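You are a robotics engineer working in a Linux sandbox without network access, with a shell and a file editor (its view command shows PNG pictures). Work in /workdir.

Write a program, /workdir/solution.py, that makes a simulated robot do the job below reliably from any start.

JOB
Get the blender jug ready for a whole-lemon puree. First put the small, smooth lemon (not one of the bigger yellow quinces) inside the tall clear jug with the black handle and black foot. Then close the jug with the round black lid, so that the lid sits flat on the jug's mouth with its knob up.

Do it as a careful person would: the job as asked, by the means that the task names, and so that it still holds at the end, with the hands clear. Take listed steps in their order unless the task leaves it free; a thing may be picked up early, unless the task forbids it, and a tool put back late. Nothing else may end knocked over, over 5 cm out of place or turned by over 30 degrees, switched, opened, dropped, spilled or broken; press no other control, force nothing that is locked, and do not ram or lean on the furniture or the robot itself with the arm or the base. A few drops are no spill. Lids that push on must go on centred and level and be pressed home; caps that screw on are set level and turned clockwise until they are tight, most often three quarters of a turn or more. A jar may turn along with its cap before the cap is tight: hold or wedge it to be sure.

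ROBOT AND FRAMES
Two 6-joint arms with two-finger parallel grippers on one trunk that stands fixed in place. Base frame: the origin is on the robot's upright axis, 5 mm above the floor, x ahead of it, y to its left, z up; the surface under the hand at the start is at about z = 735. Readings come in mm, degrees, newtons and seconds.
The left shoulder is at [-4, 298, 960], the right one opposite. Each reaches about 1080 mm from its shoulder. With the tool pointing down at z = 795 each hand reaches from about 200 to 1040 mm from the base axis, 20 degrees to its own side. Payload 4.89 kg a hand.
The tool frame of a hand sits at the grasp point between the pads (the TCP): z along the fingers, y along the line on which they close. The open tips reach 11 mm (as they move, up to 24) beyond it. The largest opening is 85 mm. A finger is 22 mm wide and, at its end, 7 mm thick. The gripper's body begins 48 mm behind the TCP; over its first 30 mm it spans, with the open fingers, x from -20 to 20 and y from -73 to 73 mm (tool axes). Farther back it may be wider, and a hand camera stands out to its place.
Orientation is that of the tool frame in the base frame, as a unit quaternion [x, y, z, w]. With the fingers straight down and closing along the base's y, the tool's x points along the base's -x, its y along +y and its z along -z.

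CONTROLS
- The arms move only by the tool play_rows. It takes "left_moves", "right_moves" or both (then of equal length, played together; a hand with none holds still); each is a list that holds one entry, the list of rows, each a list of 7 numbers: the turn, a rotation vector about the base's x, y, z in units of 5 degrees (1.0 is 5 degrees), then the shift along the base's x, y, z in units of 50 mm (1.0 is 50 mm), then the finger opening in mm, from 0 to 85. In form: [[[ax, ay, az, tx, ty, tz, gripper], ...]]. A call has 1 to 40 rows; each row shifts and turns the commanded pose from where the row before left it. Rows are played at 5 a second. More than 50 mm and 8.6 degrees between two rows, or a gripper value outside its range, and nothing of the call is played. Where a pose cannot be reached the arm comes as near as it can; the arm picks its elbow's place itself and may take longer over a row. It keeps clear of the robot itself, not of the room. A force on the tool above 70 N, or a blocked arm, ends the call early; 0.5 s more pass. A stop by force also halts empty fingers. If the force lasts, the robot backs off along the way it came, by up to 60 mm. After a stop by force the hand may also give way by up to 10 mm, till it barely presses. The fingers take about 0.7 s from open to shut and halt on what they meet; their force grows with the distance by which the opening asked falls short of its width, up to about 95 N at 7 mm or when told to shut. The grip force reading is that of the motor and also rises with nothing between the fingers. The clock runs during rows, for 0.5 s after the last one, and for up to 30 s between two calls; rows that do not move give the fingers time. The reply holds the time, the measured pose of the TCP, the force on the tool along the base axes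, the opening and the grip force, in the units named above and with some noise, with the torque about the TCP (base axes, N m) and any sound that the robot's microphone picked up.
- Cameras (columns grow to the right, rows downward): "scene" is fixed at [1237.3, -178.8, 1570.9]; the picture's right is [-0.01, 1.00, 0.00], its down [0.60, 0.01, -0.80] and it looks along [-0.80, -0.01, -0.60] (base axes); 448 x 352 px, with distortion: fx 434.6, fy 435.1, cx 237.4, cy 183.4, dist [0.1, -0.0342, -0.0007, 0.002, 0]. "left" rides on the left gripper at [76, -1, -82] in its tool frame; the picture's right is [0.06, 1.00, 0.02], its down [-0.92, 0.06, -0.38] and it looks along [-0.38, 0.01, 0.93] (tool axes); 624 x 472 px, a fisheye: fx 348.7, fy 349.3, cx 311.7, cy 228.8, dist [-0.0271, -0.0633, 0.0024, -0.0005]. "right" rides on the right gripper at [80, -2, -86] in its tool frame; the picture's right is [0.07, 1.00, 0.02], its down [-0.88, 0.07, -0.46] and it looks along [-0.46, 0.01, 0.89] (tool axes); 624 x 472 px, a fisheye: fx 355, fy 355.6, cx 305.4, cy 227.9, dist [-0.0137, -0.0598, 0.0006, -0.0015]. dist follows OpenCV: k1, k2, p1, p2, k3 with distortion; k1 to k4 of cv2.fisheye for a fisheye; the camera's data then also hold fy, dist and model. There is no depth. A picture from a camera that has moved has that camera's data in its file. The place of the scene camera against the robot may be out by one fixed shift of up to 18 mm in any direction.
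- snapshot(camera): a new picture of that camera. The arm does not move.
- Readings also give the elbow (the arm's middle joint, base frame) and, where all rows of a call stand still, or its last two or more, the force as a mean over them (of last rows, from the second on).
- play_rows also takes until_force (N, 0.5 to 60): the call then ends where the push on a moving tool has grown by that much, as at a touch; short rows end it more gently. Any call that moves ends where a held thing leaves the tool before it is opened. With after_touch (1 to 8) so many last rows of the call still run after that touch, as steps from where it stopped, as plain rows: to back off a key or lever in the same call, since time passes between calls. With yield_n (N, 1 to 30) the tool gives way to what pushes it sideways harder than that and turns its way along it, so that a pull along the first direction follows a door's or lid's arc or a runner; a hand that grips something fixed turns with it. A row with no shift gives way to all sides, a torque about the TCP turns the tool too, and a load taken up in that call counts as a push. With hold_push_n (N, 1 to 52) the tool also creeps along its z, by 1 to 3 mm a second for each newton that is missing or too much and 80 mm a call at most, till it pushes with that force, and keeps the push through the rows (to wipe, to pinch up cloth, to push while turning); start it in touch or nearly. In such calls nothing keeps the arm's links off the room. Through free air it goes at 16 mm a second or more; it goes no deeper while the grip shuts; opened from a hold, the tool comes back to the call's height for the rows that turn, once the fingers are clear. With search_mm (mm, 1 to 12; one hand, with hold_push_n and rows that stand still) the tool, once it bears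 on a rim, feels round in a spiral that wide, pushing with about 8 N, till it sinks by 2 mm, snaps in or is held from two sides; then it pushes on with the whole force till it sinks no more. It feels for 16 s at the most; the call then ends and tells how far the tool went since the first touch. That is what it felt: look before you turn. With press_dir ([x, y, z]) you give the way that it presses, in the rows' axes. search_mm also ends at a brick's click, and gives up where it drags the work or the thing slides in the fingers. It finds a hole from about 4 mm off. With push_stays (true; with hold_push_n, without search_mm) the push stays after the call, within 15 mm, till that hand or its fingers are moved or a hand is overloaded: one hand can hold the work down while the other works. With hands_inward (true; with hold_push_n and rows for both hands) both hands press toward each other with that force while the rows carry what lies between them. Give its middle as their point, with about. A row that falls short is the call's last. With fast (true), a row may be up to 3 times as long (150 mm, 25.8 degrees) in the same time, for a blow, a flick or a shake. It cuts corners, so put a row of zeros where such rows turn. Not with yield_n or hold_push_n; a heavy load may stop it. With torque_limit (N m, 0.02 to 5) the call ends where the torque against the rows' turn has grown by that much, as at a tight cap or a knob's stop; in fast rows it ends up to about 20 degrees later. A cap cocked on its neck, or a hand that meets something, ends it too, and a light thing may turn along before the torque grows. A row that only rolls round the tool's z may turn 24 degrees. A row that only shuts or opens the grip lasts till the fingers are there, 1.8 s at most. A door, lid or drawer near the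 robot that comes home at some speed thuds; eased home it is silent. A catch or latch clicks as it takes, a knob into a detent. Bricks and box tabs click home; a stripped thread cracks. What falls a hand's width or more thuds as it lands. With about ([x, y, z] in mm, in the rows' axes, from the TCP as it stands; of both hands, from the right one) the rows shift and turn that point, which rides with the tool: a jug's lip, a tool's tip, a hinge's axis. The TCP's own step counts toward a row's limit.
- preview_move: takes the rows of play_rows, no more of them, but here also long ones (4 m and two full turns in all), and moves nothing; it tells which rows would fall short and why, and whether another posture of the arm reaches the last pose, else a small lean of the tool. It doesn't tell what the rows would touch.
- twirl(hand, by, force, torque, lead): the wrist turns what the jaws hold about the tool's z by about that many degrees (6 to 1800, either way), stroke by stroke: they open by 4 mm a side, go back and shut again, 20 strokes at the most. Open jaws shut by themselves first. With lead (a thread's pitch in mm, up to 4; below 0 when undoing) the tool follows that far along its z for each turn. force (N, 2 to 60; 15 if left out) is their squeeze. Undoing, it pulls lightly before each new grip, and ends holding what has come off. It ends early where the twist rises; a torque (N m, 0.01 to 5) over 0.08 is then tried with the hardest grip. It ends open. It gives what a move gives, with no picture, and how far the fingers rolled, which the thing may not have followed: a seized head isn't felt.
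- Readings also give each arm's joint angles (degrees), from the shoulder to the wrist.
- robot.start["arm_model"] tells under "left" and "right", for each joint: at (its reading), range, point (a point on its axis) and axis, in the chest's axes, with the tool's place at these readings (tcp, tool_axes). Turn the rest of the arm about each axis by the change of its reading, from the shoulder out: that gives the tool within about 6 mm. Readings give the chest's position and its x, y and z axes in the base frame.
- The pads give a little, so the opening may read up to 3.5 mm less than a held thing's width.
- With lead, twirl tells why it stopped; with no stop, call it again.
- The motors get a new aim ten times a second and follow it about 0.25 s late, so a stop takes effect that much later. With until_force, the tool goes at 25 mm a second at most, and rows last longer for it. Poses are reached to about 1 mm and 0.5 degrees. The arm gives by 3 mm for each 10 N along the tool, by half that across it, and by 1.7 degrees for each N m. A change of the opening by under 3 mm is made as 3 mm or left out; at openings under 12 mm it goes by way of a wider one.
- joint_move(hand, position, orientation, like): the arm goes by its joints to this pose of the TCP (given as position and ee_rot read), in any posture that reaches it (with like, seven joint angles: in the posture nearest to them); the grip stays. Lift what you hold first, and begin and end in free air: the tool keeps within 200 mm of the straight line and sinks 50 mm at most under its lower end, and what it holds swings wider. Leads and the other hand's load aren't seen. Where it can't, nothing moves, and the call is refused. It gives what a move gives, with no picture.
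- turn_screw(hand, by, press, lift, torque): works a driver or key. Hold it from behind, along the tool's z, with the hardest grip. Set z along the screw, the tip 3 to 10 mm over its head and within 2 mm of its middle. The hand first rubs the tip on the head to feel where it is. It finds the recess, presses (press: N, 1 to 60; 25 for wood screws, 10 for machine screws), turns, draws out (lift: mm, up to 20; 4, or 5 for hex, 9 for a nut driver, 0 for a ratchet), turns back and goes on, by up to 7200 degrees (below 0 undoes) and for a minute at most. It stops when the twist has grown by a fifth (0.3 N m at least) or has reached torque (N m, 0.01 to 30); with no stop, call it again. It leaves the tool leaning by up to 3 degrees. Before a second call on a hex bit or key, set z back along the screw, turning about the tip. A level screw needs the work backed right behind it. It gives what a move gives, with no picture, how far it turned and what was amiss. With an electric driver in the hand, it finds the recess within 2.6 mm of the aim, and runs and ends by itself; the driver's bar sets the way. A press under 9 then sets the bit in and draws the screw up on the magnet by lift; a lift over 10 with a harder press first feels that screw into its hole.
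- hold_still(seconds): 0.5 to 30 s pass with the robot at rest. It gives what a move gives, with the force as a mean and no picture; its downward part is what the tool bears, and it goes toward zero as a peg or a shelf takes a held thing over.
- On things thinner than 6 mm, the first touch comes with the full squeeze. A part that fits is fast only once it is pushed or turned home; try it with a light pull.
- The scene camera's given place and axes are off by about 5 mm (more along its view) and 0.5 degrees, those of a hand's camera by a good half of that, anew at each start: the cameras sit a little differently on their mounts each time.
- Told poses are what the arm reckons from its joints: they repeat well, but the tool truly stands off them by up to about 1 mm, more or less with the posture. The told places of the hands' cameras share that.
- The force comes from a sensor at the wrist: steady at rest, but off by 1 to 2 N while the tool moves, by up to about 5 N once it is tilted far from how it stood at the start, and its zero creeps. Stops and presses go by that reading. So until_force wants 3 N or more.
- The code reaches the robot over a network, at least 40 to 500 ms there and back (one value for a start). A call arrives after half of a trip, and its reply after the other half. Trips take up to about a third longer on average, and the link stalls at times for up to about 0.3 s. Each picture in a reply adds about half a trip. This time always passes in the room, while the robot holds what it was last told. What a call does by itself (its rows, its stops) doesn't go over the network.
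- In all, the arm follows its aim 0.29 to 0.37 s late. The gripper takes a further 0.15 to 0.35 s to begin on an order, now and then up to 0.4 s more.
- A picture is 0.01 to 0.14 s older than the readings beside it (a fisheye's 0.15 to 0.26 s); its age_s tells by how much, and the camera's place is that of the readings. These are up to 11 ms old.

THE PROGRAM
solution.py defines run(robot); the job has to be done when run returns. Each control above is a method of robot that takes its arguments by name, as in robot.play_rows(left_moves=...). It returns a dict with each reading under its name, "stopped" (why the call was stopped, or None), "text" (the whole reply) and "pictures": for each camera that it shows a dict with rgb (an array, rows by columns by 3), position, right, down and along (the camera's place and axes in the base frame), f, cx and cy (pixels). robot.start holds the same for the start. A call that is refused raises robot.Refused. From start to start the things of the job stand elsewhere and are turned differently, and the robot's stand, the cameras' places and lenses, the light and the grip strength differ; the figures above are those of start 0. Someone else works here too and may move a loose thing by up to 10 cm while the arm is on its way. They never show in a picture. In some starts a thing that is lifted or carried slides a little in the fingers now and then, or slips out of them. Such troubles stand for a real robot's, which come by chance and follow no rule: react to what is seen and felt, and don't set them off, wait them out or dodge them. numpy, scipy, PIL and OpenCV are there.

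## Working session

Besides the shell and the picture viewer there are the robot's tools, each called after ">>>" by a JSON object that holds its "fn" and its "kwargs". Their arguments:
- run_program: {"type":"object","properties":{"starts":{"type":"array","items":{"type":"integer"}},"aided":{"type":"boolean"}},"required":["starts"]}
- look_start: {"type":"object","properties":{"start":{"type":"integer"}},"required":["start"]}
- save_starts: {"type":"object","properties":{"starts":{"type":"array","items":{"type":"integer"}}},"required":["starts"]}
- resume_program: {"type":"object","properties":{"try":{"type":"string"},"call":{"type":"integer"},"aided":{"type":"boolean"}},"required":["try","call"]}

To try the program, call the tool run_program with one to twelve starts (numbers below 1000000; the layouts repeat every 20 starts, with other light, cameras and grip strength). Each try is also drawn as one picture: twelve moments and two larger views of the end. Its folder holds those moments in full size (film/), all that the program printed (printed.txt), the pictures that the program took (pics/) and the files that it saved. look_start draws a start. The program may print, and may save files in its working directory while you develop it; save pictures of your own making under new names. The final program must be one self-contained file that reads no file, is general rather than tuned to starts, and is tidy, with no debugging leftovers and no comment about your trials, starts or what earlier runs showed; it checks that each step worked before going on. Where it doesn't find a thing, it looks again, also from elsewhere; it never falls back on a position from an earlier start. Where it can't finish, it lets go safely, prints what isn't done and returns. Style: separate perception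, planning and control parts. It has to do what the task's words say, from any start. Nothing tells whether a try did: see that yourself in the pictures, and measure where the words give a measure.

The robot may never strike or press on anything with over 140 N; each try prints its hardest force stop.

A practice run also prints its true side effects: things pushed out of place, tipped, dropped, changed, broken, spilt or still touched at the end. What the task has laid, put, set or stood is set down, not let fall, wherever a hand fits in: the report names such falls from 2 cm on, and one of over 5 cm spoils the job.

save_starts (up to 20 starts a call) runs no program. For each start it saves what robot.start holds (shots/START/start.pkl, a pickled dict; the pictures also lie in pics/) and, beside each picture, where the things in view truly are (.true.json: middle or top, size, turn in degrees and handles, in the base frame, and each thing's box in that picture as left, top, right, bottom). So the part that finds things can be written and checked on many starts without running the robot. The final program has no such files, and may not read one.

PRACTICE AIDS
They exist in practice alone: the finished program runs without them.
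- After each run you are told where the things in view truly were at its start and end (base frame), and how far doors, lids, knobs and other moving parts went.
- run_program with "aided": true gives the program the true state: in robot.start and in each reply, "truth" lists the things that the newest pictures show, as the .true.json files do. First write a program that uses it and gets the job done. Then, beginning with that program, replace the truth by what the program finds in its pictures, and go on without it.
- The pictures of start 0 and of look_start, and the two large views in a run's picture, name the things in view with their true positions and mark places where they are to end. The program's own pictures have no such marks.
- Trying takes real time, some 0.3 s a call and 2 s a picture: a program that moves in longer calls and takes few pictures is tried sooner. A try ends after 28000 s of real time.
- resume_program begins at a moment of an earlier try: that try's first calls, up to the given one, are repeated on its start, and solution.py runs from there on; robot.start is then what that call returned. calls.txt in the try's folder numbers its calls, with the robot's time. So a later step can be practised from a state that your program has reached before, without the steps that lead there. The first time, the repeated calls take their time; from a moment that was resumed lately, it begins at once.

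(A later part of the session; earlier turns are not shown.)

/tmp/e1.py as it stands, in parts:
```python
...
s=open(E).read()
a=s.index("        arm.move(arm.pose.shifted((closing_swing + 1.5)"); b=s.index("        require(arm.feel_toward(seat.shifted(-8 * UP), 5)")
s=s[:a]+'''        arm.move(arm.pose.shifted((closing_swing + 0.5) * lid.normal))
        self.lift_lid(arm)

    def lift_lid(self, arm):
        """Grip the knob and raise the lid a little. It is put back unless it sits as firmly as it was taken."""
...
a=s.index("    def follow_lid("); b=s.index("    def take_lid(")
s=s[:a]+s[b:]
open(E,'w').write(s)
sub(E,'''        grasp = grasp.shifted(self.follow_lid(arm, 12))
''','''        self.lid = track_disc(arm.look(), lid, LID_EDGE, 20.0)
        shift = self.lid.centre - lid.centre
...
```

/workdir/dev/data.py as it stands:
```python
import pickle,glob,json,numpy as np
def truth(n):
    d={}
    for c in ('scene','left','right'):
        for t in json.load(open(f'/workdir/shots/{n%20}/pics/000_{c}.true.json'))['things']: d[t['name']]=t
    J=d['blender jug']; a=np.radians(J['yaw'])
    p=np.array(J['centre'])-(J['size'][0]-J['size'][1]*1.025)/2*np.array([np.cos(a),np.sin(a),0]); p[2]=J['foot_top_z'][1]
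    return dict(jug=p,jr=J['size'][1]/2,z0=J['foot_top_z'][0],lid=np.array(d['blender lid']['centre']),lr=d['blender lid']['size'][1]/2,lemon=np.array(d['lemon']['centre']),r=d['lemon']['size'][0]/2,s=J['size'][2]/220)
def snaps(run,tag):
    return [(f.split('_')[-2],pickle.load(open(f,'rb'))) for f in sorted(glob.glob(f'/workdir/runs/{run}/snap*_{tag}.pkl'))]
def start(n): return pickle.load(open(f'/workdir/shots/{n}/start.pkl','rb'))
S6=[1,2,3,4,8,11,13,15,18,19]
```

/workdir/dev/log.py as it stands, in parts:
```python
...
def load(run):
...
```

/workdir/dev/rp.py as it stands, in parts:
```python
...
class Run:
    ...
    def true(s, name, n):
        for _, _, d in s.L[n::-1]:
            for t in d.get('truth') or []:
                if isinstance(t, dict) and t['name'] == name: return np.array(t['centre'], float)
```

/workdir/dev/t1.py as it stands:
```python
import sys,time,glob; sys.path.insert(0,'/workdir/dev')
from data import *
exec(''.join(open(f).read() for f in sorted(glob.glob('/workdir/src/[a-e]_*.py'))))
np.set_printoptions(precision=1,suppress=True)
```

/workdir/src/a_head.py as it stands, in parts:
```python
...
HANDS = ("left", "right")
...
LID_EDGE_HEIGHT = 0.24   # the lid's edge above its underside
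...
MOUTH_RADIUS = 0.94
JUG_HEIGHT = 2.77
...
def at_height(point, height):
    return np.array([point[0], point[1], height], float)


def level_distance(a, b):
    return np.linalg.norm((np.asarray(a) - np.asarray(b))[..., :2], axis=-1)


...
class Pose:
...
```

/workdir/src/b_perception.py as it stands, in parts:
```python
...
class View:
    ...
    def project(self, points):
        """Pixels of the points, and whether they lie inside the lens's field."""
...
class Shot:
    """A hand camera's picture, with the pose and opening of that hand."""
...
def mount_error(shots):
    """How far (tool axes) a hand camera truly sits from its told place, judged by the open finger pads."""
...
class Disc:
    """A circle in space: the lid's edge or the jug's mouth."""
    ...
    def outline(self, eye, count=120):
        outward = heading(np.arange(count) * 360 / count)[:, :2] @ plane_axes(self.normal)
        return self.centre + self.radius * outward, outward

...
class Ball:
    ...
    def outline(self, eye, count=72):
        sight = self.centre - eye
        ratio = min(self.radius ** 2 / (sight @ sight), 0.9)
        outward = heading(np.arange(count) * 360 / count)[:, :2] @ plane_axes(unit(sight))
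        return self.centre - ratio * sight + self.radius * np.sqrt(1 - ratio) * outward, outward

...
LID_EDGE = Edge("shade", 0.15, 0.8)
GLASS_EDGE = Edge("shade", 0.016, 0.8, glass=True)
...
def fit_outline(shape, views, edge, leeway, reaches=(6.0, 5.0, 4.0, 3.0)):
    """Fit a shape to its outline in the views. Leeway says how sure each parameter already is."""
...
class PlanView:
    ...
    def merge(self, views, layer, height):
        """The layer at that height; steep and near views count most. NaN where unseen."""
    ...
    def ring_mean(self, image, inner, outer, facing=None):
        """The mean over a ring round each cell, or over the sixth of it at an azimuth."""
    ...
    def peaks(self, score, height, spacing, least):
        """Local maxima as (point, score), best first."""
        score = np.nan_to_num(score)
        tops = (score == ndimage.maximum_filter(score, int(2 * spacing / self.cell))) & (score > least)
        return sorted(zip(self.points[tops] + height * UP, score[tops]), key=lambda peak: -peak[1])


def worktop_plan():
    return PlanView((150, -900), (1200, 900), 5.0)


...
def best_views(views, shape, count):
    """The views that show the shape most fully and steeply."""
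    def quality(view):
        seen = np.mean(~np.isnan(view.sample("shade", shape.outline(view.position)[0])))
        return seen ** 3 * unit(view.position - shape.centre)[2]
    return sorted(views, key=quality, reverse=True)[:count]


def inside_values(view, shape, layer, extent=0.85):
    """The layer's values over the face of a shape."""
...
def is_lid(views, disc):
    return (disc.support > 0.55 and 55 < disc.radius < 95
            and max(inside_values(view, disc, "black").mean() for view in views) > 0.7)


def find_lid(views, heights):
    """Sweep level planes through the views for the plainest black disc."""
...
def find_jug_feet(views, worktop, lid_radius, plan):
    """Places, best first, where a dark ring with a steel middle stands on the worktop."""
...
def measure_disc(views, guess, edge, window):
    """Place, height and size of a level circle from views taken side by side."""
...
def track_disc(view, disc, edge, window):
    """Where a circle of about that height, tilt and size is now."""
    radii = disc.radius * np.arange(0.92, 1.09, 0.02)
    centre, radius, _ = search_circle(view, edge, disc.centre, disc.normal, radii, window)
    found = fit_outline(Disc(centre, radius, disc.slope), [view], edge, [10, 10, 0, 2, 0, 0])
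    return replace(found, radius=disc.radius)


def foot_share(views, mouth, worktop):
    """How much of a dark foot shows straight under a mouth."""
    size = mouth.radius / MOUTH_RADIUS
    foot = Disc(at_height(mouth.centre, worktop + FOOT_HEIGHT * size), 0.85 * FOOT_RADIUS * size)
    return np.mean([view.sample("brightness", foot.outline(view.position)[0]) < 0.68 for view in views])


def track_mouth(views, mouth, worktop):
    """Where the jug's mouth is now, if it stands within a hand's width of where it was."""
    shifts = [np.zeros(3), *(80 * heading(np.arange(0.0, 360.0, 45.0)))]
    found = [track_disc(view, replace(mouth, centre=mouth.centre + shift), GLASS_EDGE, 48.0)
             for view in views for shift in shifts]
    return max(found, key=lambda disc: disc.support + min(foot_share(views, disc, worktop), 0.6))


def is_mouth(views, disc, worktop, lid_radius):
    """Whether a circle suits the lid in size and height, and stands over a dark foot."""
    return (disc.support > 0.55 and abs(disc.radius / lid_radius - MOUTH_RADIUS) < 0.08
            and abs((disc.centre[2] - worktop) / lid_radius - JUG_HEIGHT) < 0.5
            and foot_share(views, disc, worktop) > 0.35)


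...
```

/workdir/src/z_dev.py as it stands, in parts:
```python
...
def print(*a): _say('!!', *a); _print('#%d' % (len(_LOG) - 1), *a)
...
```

```bash
cd /workdir/dev
cat > ul.py <<'E'
from t1 import *
import os
class U:
    """unlogged run: views from pics/*.json; tool pose from camera pose; opening taken as 85"""
    def __init__(s,run):
        s.n=int(run.split('start')[1]); s.T=truth(s.n); s.dir=f'/workdir/runs/{run}/pics/'; st=start(s.n); s.cam={}
        for h in HANDS:
            tool=Pose(np.array(st[h+'_position']),Rotation.from_quat(st[h+'_ee_rot'])); p=st['pictures'][h]
            C=Rotation.from_matrix(np.array([p['right'],p['down'],p['along']]).T)
            s.cam[h]=(C.inv()*tool.rotation, C.inv().apply(tool.position-p['position']))
        s.height=max(st[h+'_position'][2] for h in HANDS)
        s.files=[os.path.basename(f)[:-5] for f in sorted(glob.glob(s.dir+'*.json')) if 'scene' not in f]
        s.mount={h:mount_error([s.shot(f) for f in s.files[:6] if h in f]) for h in HANDS}
    def shot(s,f):
        p=json.load(open(s.dir+f+'.json')); p['rgb']=cv2.imread(s.dir+f+'.png')[...,::-1].copy()
        C=Rotation.from_matrix(np.array([p['right'],p['down'],p['along']]).T); r,t=s.cam[f[4:]]
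        return Shot(p,Pose(p['position']+C.apply(t),C*r),85.0)
    def view(s,k):
        f=s.files[k] if isinstance(k,int) else k
        return s.shot(f).view(s.mount[f[4:]])
    def survey(s): return [s.view(k) for k in range(6)]
E
cat > v1.py <<'E'
from ul import *
for run in sys.argv[1:]:
    u=U(run); print(run,u.mount,u.T)
    vs=u.survey(); lid=find_lid(vs,u.height-np.arange(640,300,-20)); print(lid)
    wt=lid.centre[2]-LID_EDGE_HEIGHT*lid.radius; print('worktop',wt)
    feet=find_jug_feet(vs,wt,lid.radius,worktop_plan()); print(feet)
    g=Disc(at_height(feet[0][0],wt+JUG_HEIGHT*lid.radius),MOUTH_RADIUS*lid.radius)
    views=[u.view(6),u.view(7)]
    near=track_mouth(views,g,wt); print('guess',g,'\nnear',near,foot_share(views,near,wt))
    m=measure_disc(views,near,GLASS_EDGE,25.); print(m,foot_share(views,m,wt),is_mouth(views,m,wt,lid.radius))
    t=fit_outline(Disc(u.T['jug'],u.T['jr']),views,GLASS_EDGE,[10,10,15,5,0,0]); print('from truth',t,foot_share(views,t,wt))
    for v in views: print('  track', track_disc(v,g,GLASS_EDGE,48.))
E
python3 v1.py 057_start252 057_start254
```

```text
057_start252 {'left': array([-3.8, -0.5,  1.2]), 'right': array([-1.8, -2.8,  5.5])} {'jug': array([625.3,  11.9, 869. ]), 'jr': 64.5, 'z0': 675.0, 'lid': array([499., 210., 693.]), 'lr': 68.5, 'lemon': array([ 699., -419.,  703.]), 'r': 29.0, 's': 0.8818181818181818}
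Disc(centre=array([651.4, 767.6, 689.2]), radius=np.float64(86.00761356921355), slope=array([0., 0.]), support=0.9040697674418605)
worktop 668.5718678507302
[(array([620. ,  10. , 699.5]), np.float64(0.1990350284680985)), (array([485. , 615. , 699.5]), np.float64(0.08112783122576858)), (array([760. , 230. , 699.5]), np.float64(0.07906275491037215))]
guess Disc(centre=array([620. ,  10. , 906.8]), radius=np.float64(80.84715675506072), slope=array([0., 0.]), support=0.0) 
near Disc(centre=array([629. , -26.7, 906.8]), radius=np.float64(80.84715675506072), slope=array([0., 0.]), support=0.3106796116504854) 0.7208333333333333
Disc(centre=array([620.9,  -1.6, 954.8]), radius=np.float64(63.17506793821949), slope=array([0., 0.]), support=0.30666666666666664) 0.8875 False
from truth Disc(centre=array([626. ,  10.8, 869.3]), radius=np.float64(65.92145744218473), slope=array([0., 0.]), support=0.9666666666666667) 1.0
  track Disc(centre=array([626.1,  28.4, 906.8]), radius=np.float64(80.84715675506072), slope=array([0., 0.]), support=0.26666666666666666)
  track Disc(centre=array([629. , -26.7, 906.8]), radius=np.float64(80.84715675506072), slope=array([0., 0.]), support=0.3106796116504854)
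057_start254 {'left': array([-3. ,  2.8,  3. ]), 'right': array([ 3.8,  1.2, -1. ])} {'jug': array([353.2,  28.6, 938. ]), 'jr': 64.0, 'z0': 746.0, 'lid': array([353., 278., 764.]), 'lr': 67.5, 'lemon': array([ 702., -344.,  774.]), 'r': 28.5, 's': 0.8727272727272727}
Disc(centre=array([491.9, 815.2, 757.1]), radius=np.float64(85.7793260803871), slope=array([0., 0.]), support=0.9249329758713136)
worktop 736.4655071441217
[(array([355. ,  30. , 767.3]), np.float64(0.13117823335083234)), (array([645. , 895. , 767.3]), np.float64(0.09711157987193514)), (array([ 735. , -535. ,  767.3]), np.float64(0.060094002927515586))]
guess Disc(centre=array([355. ,  30. , 974.1]), radius=np.float64(80.63256651556387), slope=array([0., 0.]), support=0.0) 
near Disc(centre=array([324.9, -56.7, 974.1]), radius=np.float64(80.63256651556387), slope=array([0., 0.]), support=0.4948453608247423) 0.625
Disc(centre=array([324.1, -58.7, 973.9]), radius=np.float64(85.86065260068555), slope=array([0., 0.]), support=0.4418604651162791) 0.625 False
from truth Disc(centre=array([351.2,  29. , 938.9]), radius=np.float64(65.03046863915144), slope=array([0., 0.]), support=0.7916666666666666) 1.0
  track Disc(centre=array([308.6,  37.4, 974.1]), radius=np.float64(80.63256651556387), slope=array([0., 0.]), support=0.3977272727272727)
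  track Disc(centre=array([325. ,  38.3, 974.1]), radius=np.float64(80.63256651556387), slope=array([0., 0.]), support=0.44565217391304346)
```

```bash
cd /workdir/dev && cat > v2.py <<'E'
from ul import *
def cands(views,heights):
    plan, guesses = worktop_plan(), []
    for height in heights:
        black = plan.merge(views, "black", height)
        for radius in (63.0, 71.0, 79.0):
            score = plan.ring_mean(black, 0, radius - 4) - plan.ring_mean(black, radius + 4, radius + 22)
            guesses += [(value, Disc(point, radius)) for point, value in plan.peaks(score, height, 60, 0.4)]
    guesses.sort(key=lambda guess: -guess[0])
    tried, lids = [], []
    for value, guess in guesses:
        if len(tried) < 6 and all(np.linalg.norm(guess.centre - other) > 50 for other in tried):
            tried.append(guess.centre)
            nearest = best_views(views, guess, 4)
            disc = fit_outline(guess, nearest, LID_EDGE, [30, 30, 40, 15, 0, 0], (14.0, 8.0, 4.0))
            lids.append((value,guess,disc,is_lid(nearest,disc),[round(float(inside_values(v,disc,'black').mean()),2) for v in nearest]))
    return lids
if __name__=='__main__':
  tiles=[]
  for run in sys.argv[1:]:
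    u=U(run); print(run,u.T['lid'],u.T['lr'])
    vs=u.survey()
    cs=cands(vs,u.height-np.arange(640,300,-20))
    for val,g,d,ok,bl in cs: print('  %.2f'%val,g.centre,g.radius,'->',d.centre,'%.1f s%.2f'%(d.radius,d.support),ok,bl)
    for k in (0,2,3):
        v=vs[k]; im=v.rgb.astype(np.uint8)[...,::-1].copy()
        for val,g,d,ok,bl in cs:
            for p in v.project(d.outline(v.position)[0][::4])[0]: cv2.circle(im,tuple(np.round(p).astype(int)),1,(0,0,255) if ok else (255,0,0),-1)
        tiles.append(im)
  cv2.imwrite('/tmp/a.jpg',np.vstack([np.hstack(tiles[i:i+3]) for i in range(0,len(tiles),3)]))
E
python3 v2.py 057_start252 057_start254; python3 -c "
import json
for t in json.load(open('../shots/252/pics/000_left.true.json'))['things']:
    if t['centre'][1]>600: print(t['name'],t['centre'],t['size'])"
```

```text
057_start252 [499. 210. 693.] 68.5
  0.96 [500.  210.  690.4] 71.0 -> [500.1 209.1 689.3] 70.5 s0.60 True [0.97, 1.0, 1.0, 1.0]
  0.74 [545.  450.  730.4] 63.0 -> [536.7 444.6 739.1] 57.4 s0.22 False [0.91, 0.86, 0.62, 0.84]
  0.73 [500.  210.  630.4] 79.0 -> [500.1 209.4 687.9] 70.7 s0.57 True [0.97, 1.0, 1.0, 1.0]
  0.69 [645.  745.  710.4] 79.0 -> [651.4 767.6 689.2] 86.0 s0.90 True [0.75, 0.72, 0.73, 0.82]
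  0.69 [505.  210.  750.4] 63.0 -> [501.3 205.1 743.9] 62.2 s0.29 False [0.97, 0.81, 0.58, 0.53]
  0.65 [550.  485.  670.4] 71.0 -> [550.4 493.6 657.6] 68.5 s0.22 False [0.88, 0.85, 0.55, 0.43]
057_start254 [353. 278. 764.] 67.5
  0.79 [355.  275.  763.7] 71.0 -> [352.5 277.6 763.5] 69.3 s0.68 True [1.0, 0.98, 0.93, 0.99]
  0.73 [490.  785.  783.7] 79.0 -> [491.9 815.2 757.1] 85.8 s0.92 True [0.83, 0.81, 0.8, 0.99]
  0.71 [395.  490.  843.7] 63.0 -> [394.5 495.4 831.4] 60.7 s0.29 False [0.88, 0.87, 0.83, 0.9]
  0.66 [400.  530.  783.7] 71.0 -> [397.6 509.2 810.7] 62.5 s0.33 False [0.88, 0.87, 0.78, 0.87]
  0.66 [350.  265.  823.7] 63.0 -> [354.2 262.5 826.8] 60.9 s0.30 False [0.95, 0.98, 0.62, 0.58]
  0.66 [1110.  -900.   803.7] 63.0 -> [1086.2 -893.5  803.8] 49.8 s0.36 False [0.68, 0.96, 1.0, 0.0]
```

View /tmp/a.jpg

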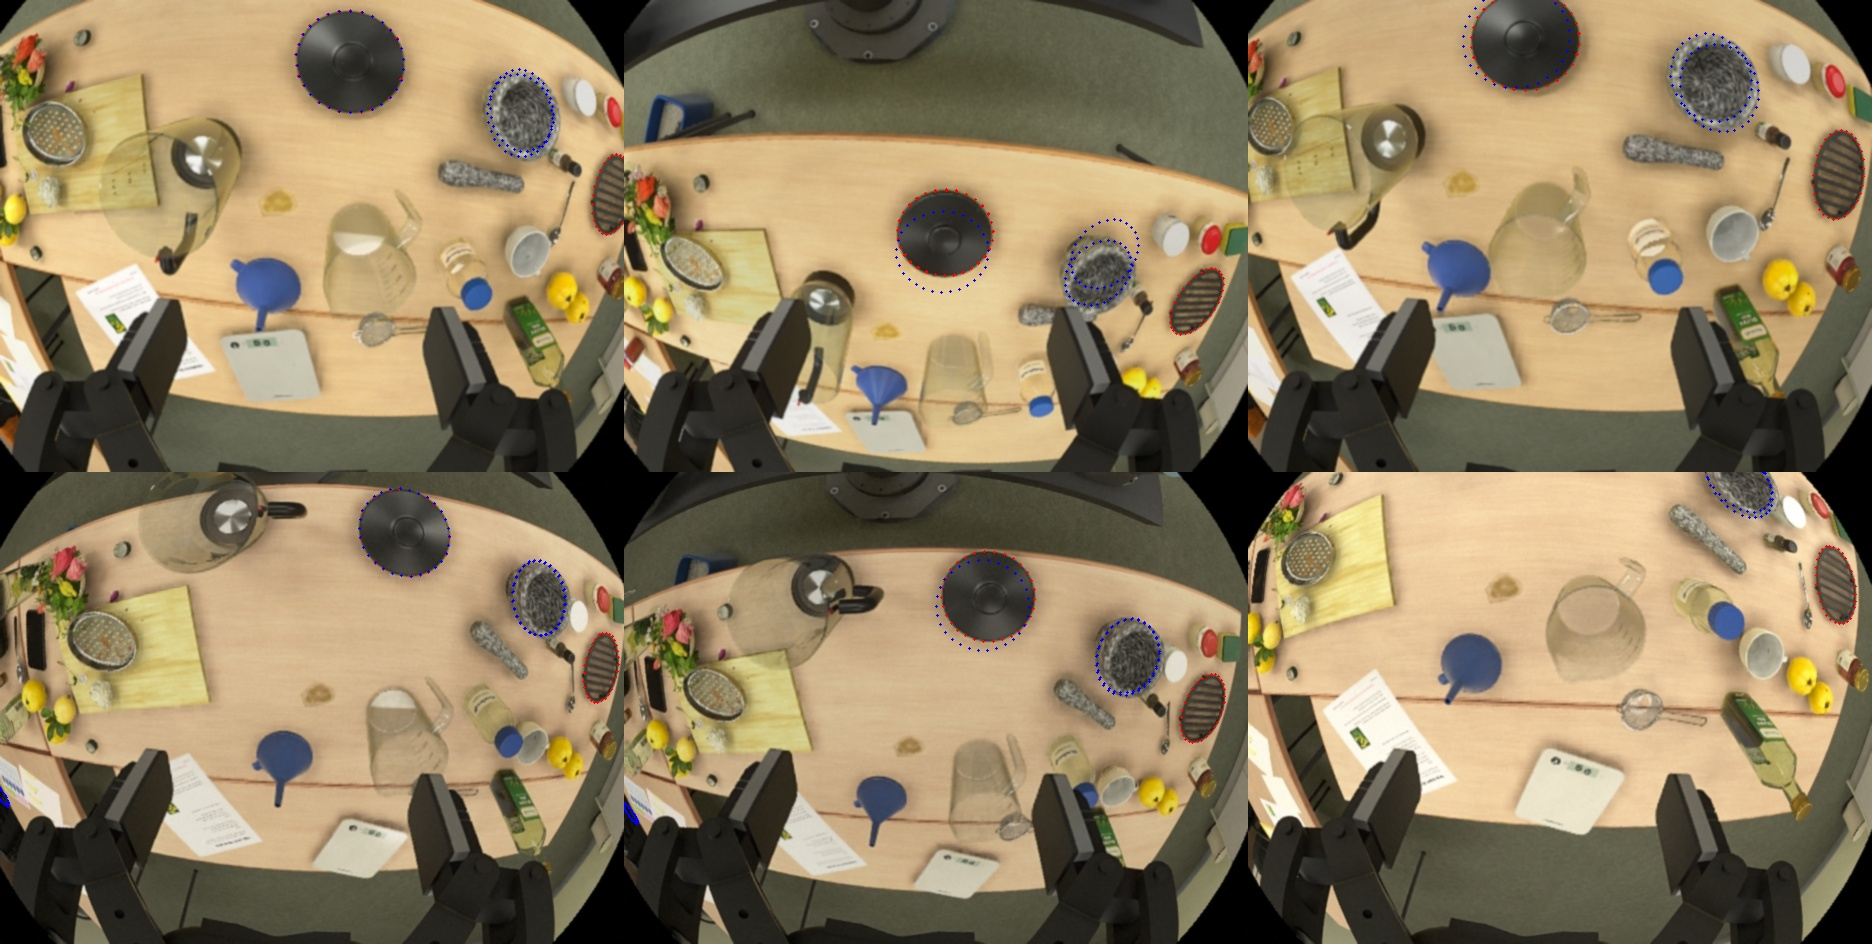

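>>> {"fn": "save_starts", "kwargs": {"starts": [200,201,202,203,204,205,206,207,208,209,210,211,212,214,215,216,217,218,219,220]}}

```text
shots/200: start.pkl, pics/000_scene.true.json, pics/000_right.true.json, pics/000_left.true.json
shots/201: start.pkl, pics/000_scene.true.json, pics/000_right.true.json, pics/000_left.true.json
shots/202: start.pkl, pics/000_scene.true.json, pics/000_right.true.json, pics/000_left.true.json
shots/203: start.pkl, pics/000_scene.true.json, pics/000_right.true.json, pics/000_left.true.json
shots/204: start.pkl, pics/000_scene.true.json, pics/000_right.true.json, pics/000_left.true.json
shots/205: start.pkl, pics/000_scene.true.json, pics/000_right.true.json, pics/000_left.true.json
shots/206: start.pkl, pics/000_scene.true.json, pics/000_right.true.json, pics/000_left.true.json
shots/207: start.pkl, pics/000_scene.true.json, pics/000_right.true.json, pics/000_left.true.json
shots/208: start.pkl, pics/000_scene.true.json, pics/000_right.true.json, pics/000_left.true.json
shots/209: start.pkl, pics/000_scene.true.json, pics/000_right.true.json, pics/000_left.true.json
shots/210: start.pkl, pics/000_scene.true.json, pics/000_right.true.json, pics/000_left.true.json
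shots/211: start.pkl, pics/000_scene.true.json, pics/000_right.true.json, pics/000_left.true.json
shots/212: start.pkl, pics/000_scene.true.json, pics/000_right.true.json, pics/000_left.true.json
shots/214: start.pkl, pics/000_scene.true.json, pics/000_right.true.json, pics/000_left.true.json
shots/215: start.pkl, pics/000_scene.true.json, pics/000_right.true.json, pics/000_left.true.json
shots/216: start.pkl, pics/000_scene.true.json, pics/000_right.true.json, pics/000_left.true.json
shots/217: start.pkl, pics/000_scene.true.json, pics/000_right.true.json, pics/000_left.true.json
shots/218: start.pkl, pics/000_scene.true.json, pics/000_right.true.json, pics/000_left.true.json
shots/219: start.pkl, pics/000_scene.true.json, pics/000_right.true.json, pics/000_left.true.json
shots/220: start.pkl, pics/000_scene.true.json, pics/000_right.true.json, pics/000_left.true.json
```

>>> {"fn": "save_starts", "kwargs": {"starts": [221,222,223,224,225,226,227,228,229,230,231,232,233,234,235,236,237,238,239,240]}}

```text
shots/221: start.pkl, pics/000_scene.true.json, pics/000_right.true.json, pics/000_left.true.json
shots/222: start.pkl, pics/000_scene.true.json, pics/000_right.true.json, pics/000_left.true.json
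shots/223: start.pkl, pics/000_scene.true.json, pics/000_right.true.json, pics/000_left.true.json
shots/224: start.pkl, pics/000_scene.true.json, pics/000_right.true.json, pics/000_left.true.json
shots/225: start.pkl, pics/000_scene.true.json, pics/000_right.true.json, pics/000_left.true.json
shots/226: start.pkl, pics/000_scene.true.json, pics/000_right.true.json, pics/000_left.true.json
shots/227: start.pkl, pics/000_scene.true.json, pics/000_right.true.json, pics/000_left.true.json
shots/228: start.pkl, pics/000_scene.true.json, pics/000_right.true.json, pics/000_left.true.json
shots/229: start.pkl, pics/000_scene.true.json, pics/000_right.true.json, pics/000_left.true.json
shots/230: start.pkl, pics/000_scene.true.json, pics/000_right.true.json, pics/000_left.true.json
shots/231: start.pkl, pics/000_scene.true.json, pics/000_right.true.json, pics/000_left.true.json
shots/232: start.pkl, pics/000_scene.true.json, pics/000_right.true.json, pics/000_left.true.json
shots/233: start.pkl, pics/000_scene.true.json, pics/000_right.true.json, pics/000_left.true.json
shots/234: start.pkl, pics/000_scene.true.json, pics/000_right.true.json, pics/000_left.true.json
shots/235: start.pkl, pics/000_scene.true.json, pics/000_right.true.json, pics/000_left.true.json
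shots/236: start.pkl, pics/000_scene.true.json, pics/000_right.true.json, pics/000_left.true.json
shots/237: start.pkl, pics/000_scene.true.json, pics/000_right.true.json, pics/000_left.true.json
shots/238: start.pkl, pics/000_scene.true.json, pics/000_right.true.json, pics/000_left.true.json
shots/239: start.pkl, pics/000_scene.true.json, pics/000_right.true.json, pics/000_left.true.json
shots/240: start.pkl, pics/000_scene.true.json, pics/000_right.true.json, pics/000_left.true.json
```

>>> {"fn": "save_starts", "kwargs": {"starts": [241,242,243,244,245,246,247,248,249,40,41,42,44,49,53,56,61,81,101,121]}}

```text
shots/241: start.pkl, pics/000_scene.true.json, pics/000_right.true.json, pics/000_left.true.json
shots/242: start.pkl, pics/000_scene.true.json, pics/000_right.true.json, pics/000_left.true.json
shots/243: start.pkl, pics/000_scene.true.json, pics/000_right.true.json, pics/000_left.true.json
shots/244: start.pkl, pics/000_scene.true.json, pics/000_right.true.json, pics/000_left.true.json
shots/245: start.pkl, pics/000_scene.true.json, pics/000_right.true.json, pics/000_left.true.json
shots/246: start.pkl, pics/000_scene.true.json, pics/000_right.true.json, pics/000_left.true.json
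shots/247: start.pkl, pics/000_scene.true.json, pics/000_right.true.json, pics/000_left.true.json
shots/248: start.pkl, pics/000_scene.true.json, pics/000_right.true.json, pics/000_left.true.json
shots/249: start.pkl, pics/000_scene.true.json, pics/000_right.true.json, pics/000_left.true.json
shots/40: start.pkl, pics/000_scene.true.json, pics/000_right.true.json, pics/000_left.true.json
shots/41: start.pkl, pics/000_scene.true.json, pics/000_right.true.json, pics/000_left.true.json
shots/42: start.pkl, pics/000_scene.true.json, pics/000_right.true.json, pics/000_left.true.json
shots/44: start.pkl, pics/000_scene.true.json, pics/000_right.true.json, pics/000_left.true.json
shots/49: start.pkl, pics/000_scene.true.json, pics/000_right.true.json, pics/000_left.true.json
shots/53: start.pkl, pics/000_scene.true.json, pics/000_right.true.json, pics/000_left.true.json
shots/56: start.pkl, pics/000_scene.true.json, pics/000_right.true.json, pics/000_left.true.json
shots/61: start.pkl, pics/000_scene.true.json, pics/000_right.true.json, pics/000_left.true.json
shots/81: start.pkl, pics/000_scene.true.json, pics/000_right.true.json, pics/000_left.true.json
shots/101: start.pkl, pics/000_scene.true.json, pics/000_right.true.json, pics/000_left.true.json
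shots/121: start.pkl, pics/000_scene.true.json, pics/000_right.true.json, pics/000_left.true.json
```

```bash
cd /workdir/dev && nproc
cat >> ul.py <<'E'
def all_runs():
    """one run per start that has the standard survey"""
    out={}
    for d in sorted(glob.glob('/workdir/runs/0*_start*')):
        run=os.path.basename(d)
        try: n=int(run.split('start')[1])
        except ValueError: continue
        fs=[os.path.basename(f)[4:-5] for f in sorted(glob.glob(d+'/pics/*.json')) if 'scene' not in f]
        if run>='013' and fs[:6]==['left','right','left','left','right','right'] and len(fs)>7 and os.path.exists(f'/workdir/shots/{n}/start.pkl') and not open(d+'/solution.py').read().count('def body'): 
            j=json.load(open(d+'/pics/000_left.json'))
            if np.allclose(j['position'],start(n)['pictures']['left']['position'],atol=1): out[n]=run
    return [out[n] for n in sorted(out)]
E
cat > v3.py <<'E'
from v2 import *
from multiprocessing import Pool
def job(run):
    u=U(run); vs=u.survey()
    return run,u.T,u.mount,cands(vs,u.height-np.arange(640,300,-20))
if __name__=='__main__':
    cv2.setNumThreads(1)
    R=all_runs(); print(len(R))
    res=Pool(os.cpu_count()).map(job,R,1); pickle.dump(res,open('/tmp/lids.pkl','wb'))
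E
time OMP_NUM_THREADS=1 OPENBLAS_NUM_THREADS=1 python3 v3.py
```

```text
2Traceback (most recent call last):
  File "/workdir/dev/v3.py", line 8, in <module>
    R=all_runs(); print(len(R))
  File "/workdir/dev/ul.py", line 31, in all_runs
    j=json.load(open(d+'/pics/000_left.json'))
                ~~~~^^^^^^^^^^^^^^^^^^^^^^^^^
FileNotFoundError: [Errno 2] No such file or directory: '/workdir/runs/056_start247/pics/000_left.json'

real	0m1.568s
user	0m0.488s
sys	0m0.287s
```

```bash
cd /workdir/dev && sed -i "s/if run>='013' and fs/if run>='013' and os.path.exists(d+'\/pics\/000_left.json') and fs/" ul.py && time OMP_NUM_THREADS=1 OPENBLAS_NUM_THREADS=1 python3 v3.py
cat > v4.py <<'E'
from v2 import *
res=pickle.load(open('/tmp/lids.pkl','rb')); rows=[]
for run,T,mount,cs in res:
    tr=[c for c in cs if np.linalg.norm(c[2].centre-T['lid'])<20]; fa=[c for c in cs if level_distance(c[2].centre,T['lid'])>50]
    t=max(tr,key=lambda c:c[0]*c[2].support) if tr else None
    f=max(fa,key=lambda c:c[0]*c[2].support) if fa else None
    if t is None: print('NO TRUE',run); continue
    rows.append((t[0]*t[2].support-(f[0]*f[2].support if f else 0),run,t,f,T))
rows.sort(key=lambda r:r[0])
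for m,run,t,f,T in rows[:14]: print('%.2f'%m,run,'true v%.2f s%.2f r%.1f'%(t[0],t[2].support,t[2].radius),t[3],t[4],'| false v%.2f s%.2f r%.1f'%(f[0],f[2].support,f[2].radius),f[2].centre,f[3],f[4])
P=lambda x: np.round(np.percentile(x,[0,2,10,50,90,98,100]),2).tolist()
print(len(rows),'support',P([r[2][2].support for r in rows]),'value',P([r[2][0] for r in rows]))
print('r',P([r[2][2].radius for r in rows]),'dr',P([r[2][2].radius-r[4]['lr'] for r in rows]),'dz',P([r[2][2].centre[2]-.24*r[2][2].radius-r[4]['z0'] for r in rows]))
print('black',P([np.mean(r[2][4]) for r in rows]),P([r[2][4][0] for r in rows]))
F=[r[3] for r in rows if r[3] and r[3][3]]; print(len(F),'false lids r',P([f[2].radius for f in F]),'black',P([np.mean(f[4]) for f in F]))
E
python3 v4.py
```

```text
104
-0.14 057_start254 true v0.79 s0.68 r69.3 True [1.0, 0.98, 0.93, 0.99] | false v0.73 s0.92 r85.8 [491.9 815.2 757.1] True [0.83, 0.81, 0.8, 0.99]
-0.05 057_start252 true v0.96 s0.60 r70.5 True [0.97, 1.0, 1.0, 1.0] | false v0.69 s0.90 r86.0 [651.4 767.6 689.2] True [0.75, 0.72, 0.73, 0.82]
-0.05 023_start202 true v0.58 s0.75 r79.0 True [0.98, 1.0, 0.87, 1.0] | false v0.70 s0.69 r54.9 [426.8 518.3 848.4] False [0.83, 0.84, 0.87, 0.63]
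0.02 015_start34 true v0.85 s0.88 r69.2 True [1.0, 0.96, 0.97, 0.97] | false v0.76 s0.97 r84.3 [493.3 814.1 755.2] True [0.83, 0.78, 0.77, 0.0]
0.05 047_start228 true v0.94 s0.83 r69.7 True [0.99, 0.94, 1.0, 0.82] | false v0.78 s0.94 r85.9 [565.3 905.  722.5] True [0.86, 0.85, 0.85, 0.0]
0.05 057_start251 true v0.92 s0.90 r71.9 True [1.0, 1.0, 0.92, 0.99] | false v0.81 s0.97 r87.4 [646.8 768.2 687.3] True [0.94, 0.83, 0.88, 0.0]
0.08 024_start214 true v0.83 s0.88 r70.0 True [1.0, 0.84, 0.92, 0.98] | false v0.67 s0.97 r85.1 [495.  814.8 758.1] True [0.72, 0.66, 0.67, 0.0]
0.09 018_start44 true v0.80 s0.88 r81.3 True [0.88, 0.85, 0.75, 0.77] | false v0.78 s0.79 r54.5 [451.4 607.7 921.8] False [0.93, 0.98, 0.98, 0.0]
0.11 016_start21 true v0.91 s0.79 r77.5 True [1.0, 1.0, 1.0, 0.96] | false v0.89 s0.68 r65.6 [ 689.2 -890.1  827.8] True [0.98, 0.0, 0.0, 0.0]
0.11 051_start205 true v0.67 s0.79 r78.2 True [0.91, 0.97, 0.97, 0.92] | false v0.67 s0.62 r54.2 [458.9 523.9 821. ] False [0.83, 0.8, 0.87, 0.5]
0.12 017_start31 true v0.90 s0.91 r71.7 True [0.91, 1.0, 0.97, 0.79] | false v0.77 s0.92 r87.2 [643.7 770.2 689.2] True [0.94, 0.96, 0.9, 0.72]
0.13 023_start33 true v0.87 s0.63 r68.7 True [0.92, 0.97, 0.92, 0.84] | false v0.54 s0.77 r51.3 [416.9 548.9 820.8] False [0.74, 0.84, 0.62, 0.0]
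0.13 024_start219 true v0.94 s0.86 r69.5 True [1.0, 0.99, 0.95, 0.99] | false v0.71 s0.95 r84.3 [437.3 855.5 682.7] True [0.75, 0.87, 0.82, 0.0]
0.14 020_start208 true v0.97 s0.86 r69.7 True [0.98, 1.0, 1.0, 0.98] | false v0.78 s0.88 r85.6 [565.  905.2 724.2] True [0.88, 0.86, 0.96, 0.0]
104 support [0.6, 0.63, 0.78, 0.87, 0.96, 1.0, 1.0] value [0.58, 0.78, 0.85, 0.93, 0.96, 0.97, 0.99]
r [68.17, 68.4, 69.17, 75.58, 78.98, 79.66, 81.29] dr [0.82, 0.9, 1.28, 1.86, 2.47, 2.92, 4.29] dz [-12.92, -9.85, -4.52, -0.78, 2.13, 5.83, 7.51]
black [0.8, 0.83, 0.91, 0.97, 0.99, 1.0, 1.0] [0.81, 0.83, 0.91, 0.99, 1.0, 1.0, 1.0]
26 false lids r [65.62, 71.98, 82.14, 85.88, 89.78, 93.18, 93.7] black [0.24, 0.25, 0.49, 0.66, 0.84, 0.87, 0.88]
real	3m24.156s
user	6m22.085s
sys	0m15.407s
```

```bash
cd /workdir && cat src/c_planning.py
```

```text
# ----------------------------------------------------------------------------
# Planning
# ----------------------------------------------------------------------------

LEMON_IN_TOOL = np.array([0.0, 0.0, 5.0])
APPROACH = 100.0
HOVER = 120.0


class Chain:
    """One arm's kinematics, to tell what it reaches with room to spare in every joint."""

    def __init__(self, start, hand):
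        model = start["arm_model"][hand]
        origin, frame = np.array(start["chest position"], float), np.array(start["chest axes"], float)
        used = np.linalg.norm(model["axis"], axis=1) > 0.5
        self.rest = np.radians(model["at"])[used]
        self.limits = np.radians(np.array(model["range"])[used] + [7, -7]).T
        self.points = origin + np.array(model["point"])[used] @ frame
        self.axes = unit(np.array(model["axis"])[used] @ frame)
        self.tool = Pose(origin + np.array(model["tcp"]) @ frame,
                         Rotation.from_matrix((np.array(model["tool_axes"]) @ frame).T))
        self.shoulder = self.points[0]

    def forward(self, joints):
        """The tool's pose and the Jacobian, with lengths in units of 300 mm."""
        turn, shift, points, axes = np.eye(3), np.zeros(3), [], []
        steps = Rotation.from_rotvec(self.axes * (joints - self.rest)[:, None]).as_matrix()
        for point, axis, step in zip(self.points, self.axes, steps):
            points.append(turn @ point + shift)
            axes.append(turn @ axis)
            shift, turn = shift + turn @ (point - step @ point), turn @ step
        tool = Pose(turn @ self.tool.position + shift, Rotation.from_matrix(turn) * self.tool.rotation)
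        return tool, np.hstack([np.cross(axes, tool.position - points) / 300, axes]).T

    def reaches(self, *poses):
        joints = self.rest
        for pose in poses:
            for _ in range(40):
                tool, jacobian = self.forward(joints)
                error = np.r_[(pose.position - tool.position) / 300,
                              (pose.rotation * tool.rotation.inv()).as_rotvec()]
                if np.linalg.norm(error) < 2e-3:
                    break
                step = np.linalg.solve(jacobian.T @ jacobian + 1e-3 * np.eye(len(joints)), jacobian.T @ error)
                joints = np.clip(joints + step / max(1, np.abs(step).max() / 0.3), *self.limits)
            else:
                return False
        return True


def tool_rotation(azimuth=180.0, lean=0.0):
    """Fingers down and closing along a level line, the camera toward the azimuth, the wrist leaning that way."""
    return Rotation.from_euler("ZY", [azimuth - 180, 180 - lean], degrees=True)


def poses_between(start, end, step):
    """Even steps to the end pose that never wind the wrist past half a turn."""
    rest = tool_rotation()
    first, last = ((pose.rotation * rest.inv()).as_rotvec() for pose in (start, end))
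    shift = end.position - start.position
    count = int(np.ceil(max(np.linalg.norm(shift) / step, np.degrees(np.linalg.norm(last - first)) / 8, 1)))
    return [Pose(start.position + share * shift, Rotation.from_rotvec(first + share * (last - first)) * rest)
            for share in np.arange(1, count + 1) / count]


def homeward(chain, point):
    return azimuth_of(chain.shoulder - point)


def raised(chain, pose, height):
    """The pose lifted to that height at least, and drawn in toward the shoulder where reach demands."""
    high = Pose(at_height(pose.position, max(height, pose.position[2])), pose.rotation)
    inward = heading(homeward(chain, pose.position))
    return next((near for near in (high.shifted(pull * inward) for pull in range(0, 300, 15))
                 if chain.reaches(near)), high)


def route(chain, start, end, safe_height):
    """Waypoints to the end pose; longer ways lead over everything that stands on the worktop."""
    far = level_distance(start.position, end.position) > 135
    height = safe_height if far else min(safe_height, max(start.position[2], end.position[2]))
    return [raised(chain, start, height), raised(chain, end, height), end]


def poses_over(chain, target, offsets, least_height):
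    """Poses at the offsets (tool axes) from a target, as upright as the arm's reach allows.

    They stand farther back where they would be under the least height. There are none out of reach.
    """
    for lean in range(0, 49, 4):
        poses = [Pose(target, tool_rotation(homeward(chain, target), lean)).offset(shift) for shift in offsets]
        lacking = max(least_height - min(pose.position[2] for pose in poses), 0)
        poses = [pose.offset([0, 0, -lacking / np.cos(np.radians(lean))]) for pose in poses]
        if chain.reaches(*poses):
            return poses
    return []


def pose_down_on(chain, point):
    """The most upright pose in which the arm comes straight down on a point, or None."""
    for lean in range(0, 21, 4):
        pose = Pose(point, tool_rotation(homeward(chain, point), lean))
        if chain.reaches(pose.shifted(HOVER * UP), pose):
            return pose
    return None


def pose_aside(chain, hand, things, height):
    """A pose over the worktop, out of the other hand's way to the things, with the first of them in view."""
    side = SIDE[hand]
    place = np.array([things[0][0] - 40, side * (max(side * thing[1] for thing in things) + 310), height])
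    _, across, down = things[0] - place
    roll = Rotation.from_euler("x", np.arctan2(across, -down) / 2)
    return raised(chain, Pose(place, roll * tool_rotation()), height)


def hand_parts(opening, closed):
    """Points (tool frame) on the fingers, open and closed, and on the rest of the hand."""
    tip, parts = tip_reach(closed), []
    for side in (-1, 1):
        pads = box_points([-11, 0, 11], side * np.linspace(closed / 2, opening / 2 + 8, 3), tip - np.arange(0, 41, 8))
        links = box_points([-17, 0, 17], side * np.linspace(20, 72, 5), np.arange(-30, -80, -12))
        parts += [pads, links]
    camera = box_points(np.arange(35, 96, 12), [-18, 0, 18], [-68, -85, -102])
    plug = box_points([-40, -55, -70], [-18, 0, 18], [-75, -90, -105])
    wrist = np.vstack([45 * heading(np.arange(0.0, 360.0, 45.0)) - back * UP for back in range(80, 260, 25)])
    return parts + [camera, plug, wrist]


def jug_points(mouth, handle_azimuth, worktop):
    """Points round the room that the jug takes up, with all that lies under its rim and handle."""
    size = mouth.radius / MOUTH_RADIUS
    bar = size * box_points(np.linspace(MOUTH_RADIUS, HANDLE_REACH, 8), [-0.13, 0.13], [0])
    handle = Pose(mouth.centre, Rotation.from_euler("z", handle_azimuth, degrees=True)).to_base(bar)
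    top = np.vstack([mouth.outline(mouth.centre, 48)[0], handle])
    return np.vstack([top - drop * UP for drop in np.arange(0, mouth.centre[2] - worktop, 10)])


def shift_clear(lid, mouth, jug):
    """The level shift, often none, after which the lid can rise past the jug's points."""
    away = heading(azimuth_of(lid.centre - mouth.centre))
    shift = np.zeros(3)
    while level_distance(jug, lid.centre + shift).min() < lid.radius + 16:
        shift += 4 * away
    return shift


def clearest_grasp(chain, poses, parts, obstacles, floor):
    """The reachable grasp whose hand keeps clearest of the obstacles on its way in, or None."""
    tree = cKDTree(obstacles)
    swept = [np.vstack([part - back * UP for back in (0, 20, 45, 90)]) for part in parts]

    def cost(pose):
        total = 0.0
        for part in swept:
            points = pose.to_base(part)
            gaps = np.minimum(tree.query(points, distance_upper_bound=40)[0], 40)
            total += np.exp(-gaps.min() / 8) + 3 * np.mean(np.exp(-gaps / 8)) + max(floor - points[:, 2].min(), 0)
        camera_side, _, fingers = pose.rotation.as_matrix().T
        twist = 1 - unit(camera_side[:2]) @ heading(homeward(chain, pose.position))[:2]
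        return total + 0.1 * twist + 0.5 * (1 + fingers[2])

    for pose in sorted(poses, key=cost):
        unwound = (pose.rotation * tool_rotation().inv()).magnitude() < np.radians(150)
        if unwound and chain.reaches(pose.offset([0, 0, -APPROACH]), pose):
            return pose
    return None


def lemon_opening(lemon):
    return min(FULL_OPENING, 2 * lemon.radius + 13)


def plan_lemon_grasp(chain, lemon, obstacles, worktop):
    poses = [Pose(lemon.centre + abs(lean) / 15 * UP, tool_rotation(azimuth, lean)).offset(-LEMON_IN_TOOL)
             for azimuth in range(0, 360, 6) for lean in (0, 16, 32, -32)]
    parts = hand_parts(lemon_opening(lemon), 2 * lemon.radius - 5)
    return clearest_grasp(chain, poses, parts, obstacles, worktop + 4)


def knob_opening(lid):
    return min(FULL_OPENING, KNOB_WIDTH * lid.radius + 18)


def knob_top(lid):
    return lid.centre + (LID_HEIGHT - LID_EDGE_HEIGHT) * lid.radius * lid.normal


def levelling(disc):
    """The rotation that makes a disc level."""
    return Rotation.from_rotvec(unit(np.cross(disc.normal, UP)) * np.radians(disc.tilt))


def plan_lid_grasp(chain, lid, least_lean, obstacles, worktop):
    """The hand leans on the knob at least as much as it must over the jug."""
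    poses = [Pose(knob_top(lid), levelling(lid).inv() * tool_rotation(azimuth, lean))
             for azimuth in range(0, 360, 10) for lean in np.arange(least_lean, 25, 8)]
    parts = hand_parts(knob_opening(lid), KNOB_WIDTH * lid.radius)
    return clearest_grasp(chain, poses, parts, obstacles, worktop)


def seated_lid(mouth, lid):
    """Where the lid's edge is when the lid sits on the mouth."""
    return Disc(mouth.centre + (LID_EDGE_HEIGHT - LID_PLUG_DEPTH) * lid.radius * UP, lid.radius)


def seating_pose(chain, mouth, lid_in_tool, lean):
    """The tool's pose in which the lid that it holds sits level on the mouth."""
    rough = Pose(seated_lid(mouth, lid_in_tool).centre, tool_rotation(homeward(chain, mouth.centre), lean))
    return Pose(rough.position, levelling(lid_in_tool.moved(rough)) * rough.rotation).offset(-lid_in_tool.centre)


def entry_depth(mouth, opening, lean):
    """How far below the rim the TCP may go before the finger links or the camera near the glass."""
    room = mouth.radius - 4.5 - opening / 2
    links = np.interp(room, [12, 22, 31, 37, 42], [0, 12, 21, 27, 40])
    camera = 68 * np.cos(np.radians(lean)) - 95 * np.sin(np.radians(lean)) - 14
    return float(min(links, camera))


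def handover_poses(giver, height):
    """The giver's and the taker's pose on the lemon: they face each other, their closing lines crossed."""
    side, place = SIDE[giver], np.array([640.0, 0.0, height])
    rotations = tool_rotation(-90 * side, -66), Rotation.from_euler("x", 66 * side, degrees=True) * tool_rotation()
    return [Pose(place, rotation).offset(-LEMON_IN_TOOL) for rotation in rotations]


def sits_flat(lid, mouth):
    seat = seated_lid(mouth, lid)
    return lid.tilt < 2.5 and level_distance(lid.centre, seat.centre) < 7 and abs(lid.centre - seat.centre)[2] < 5
```

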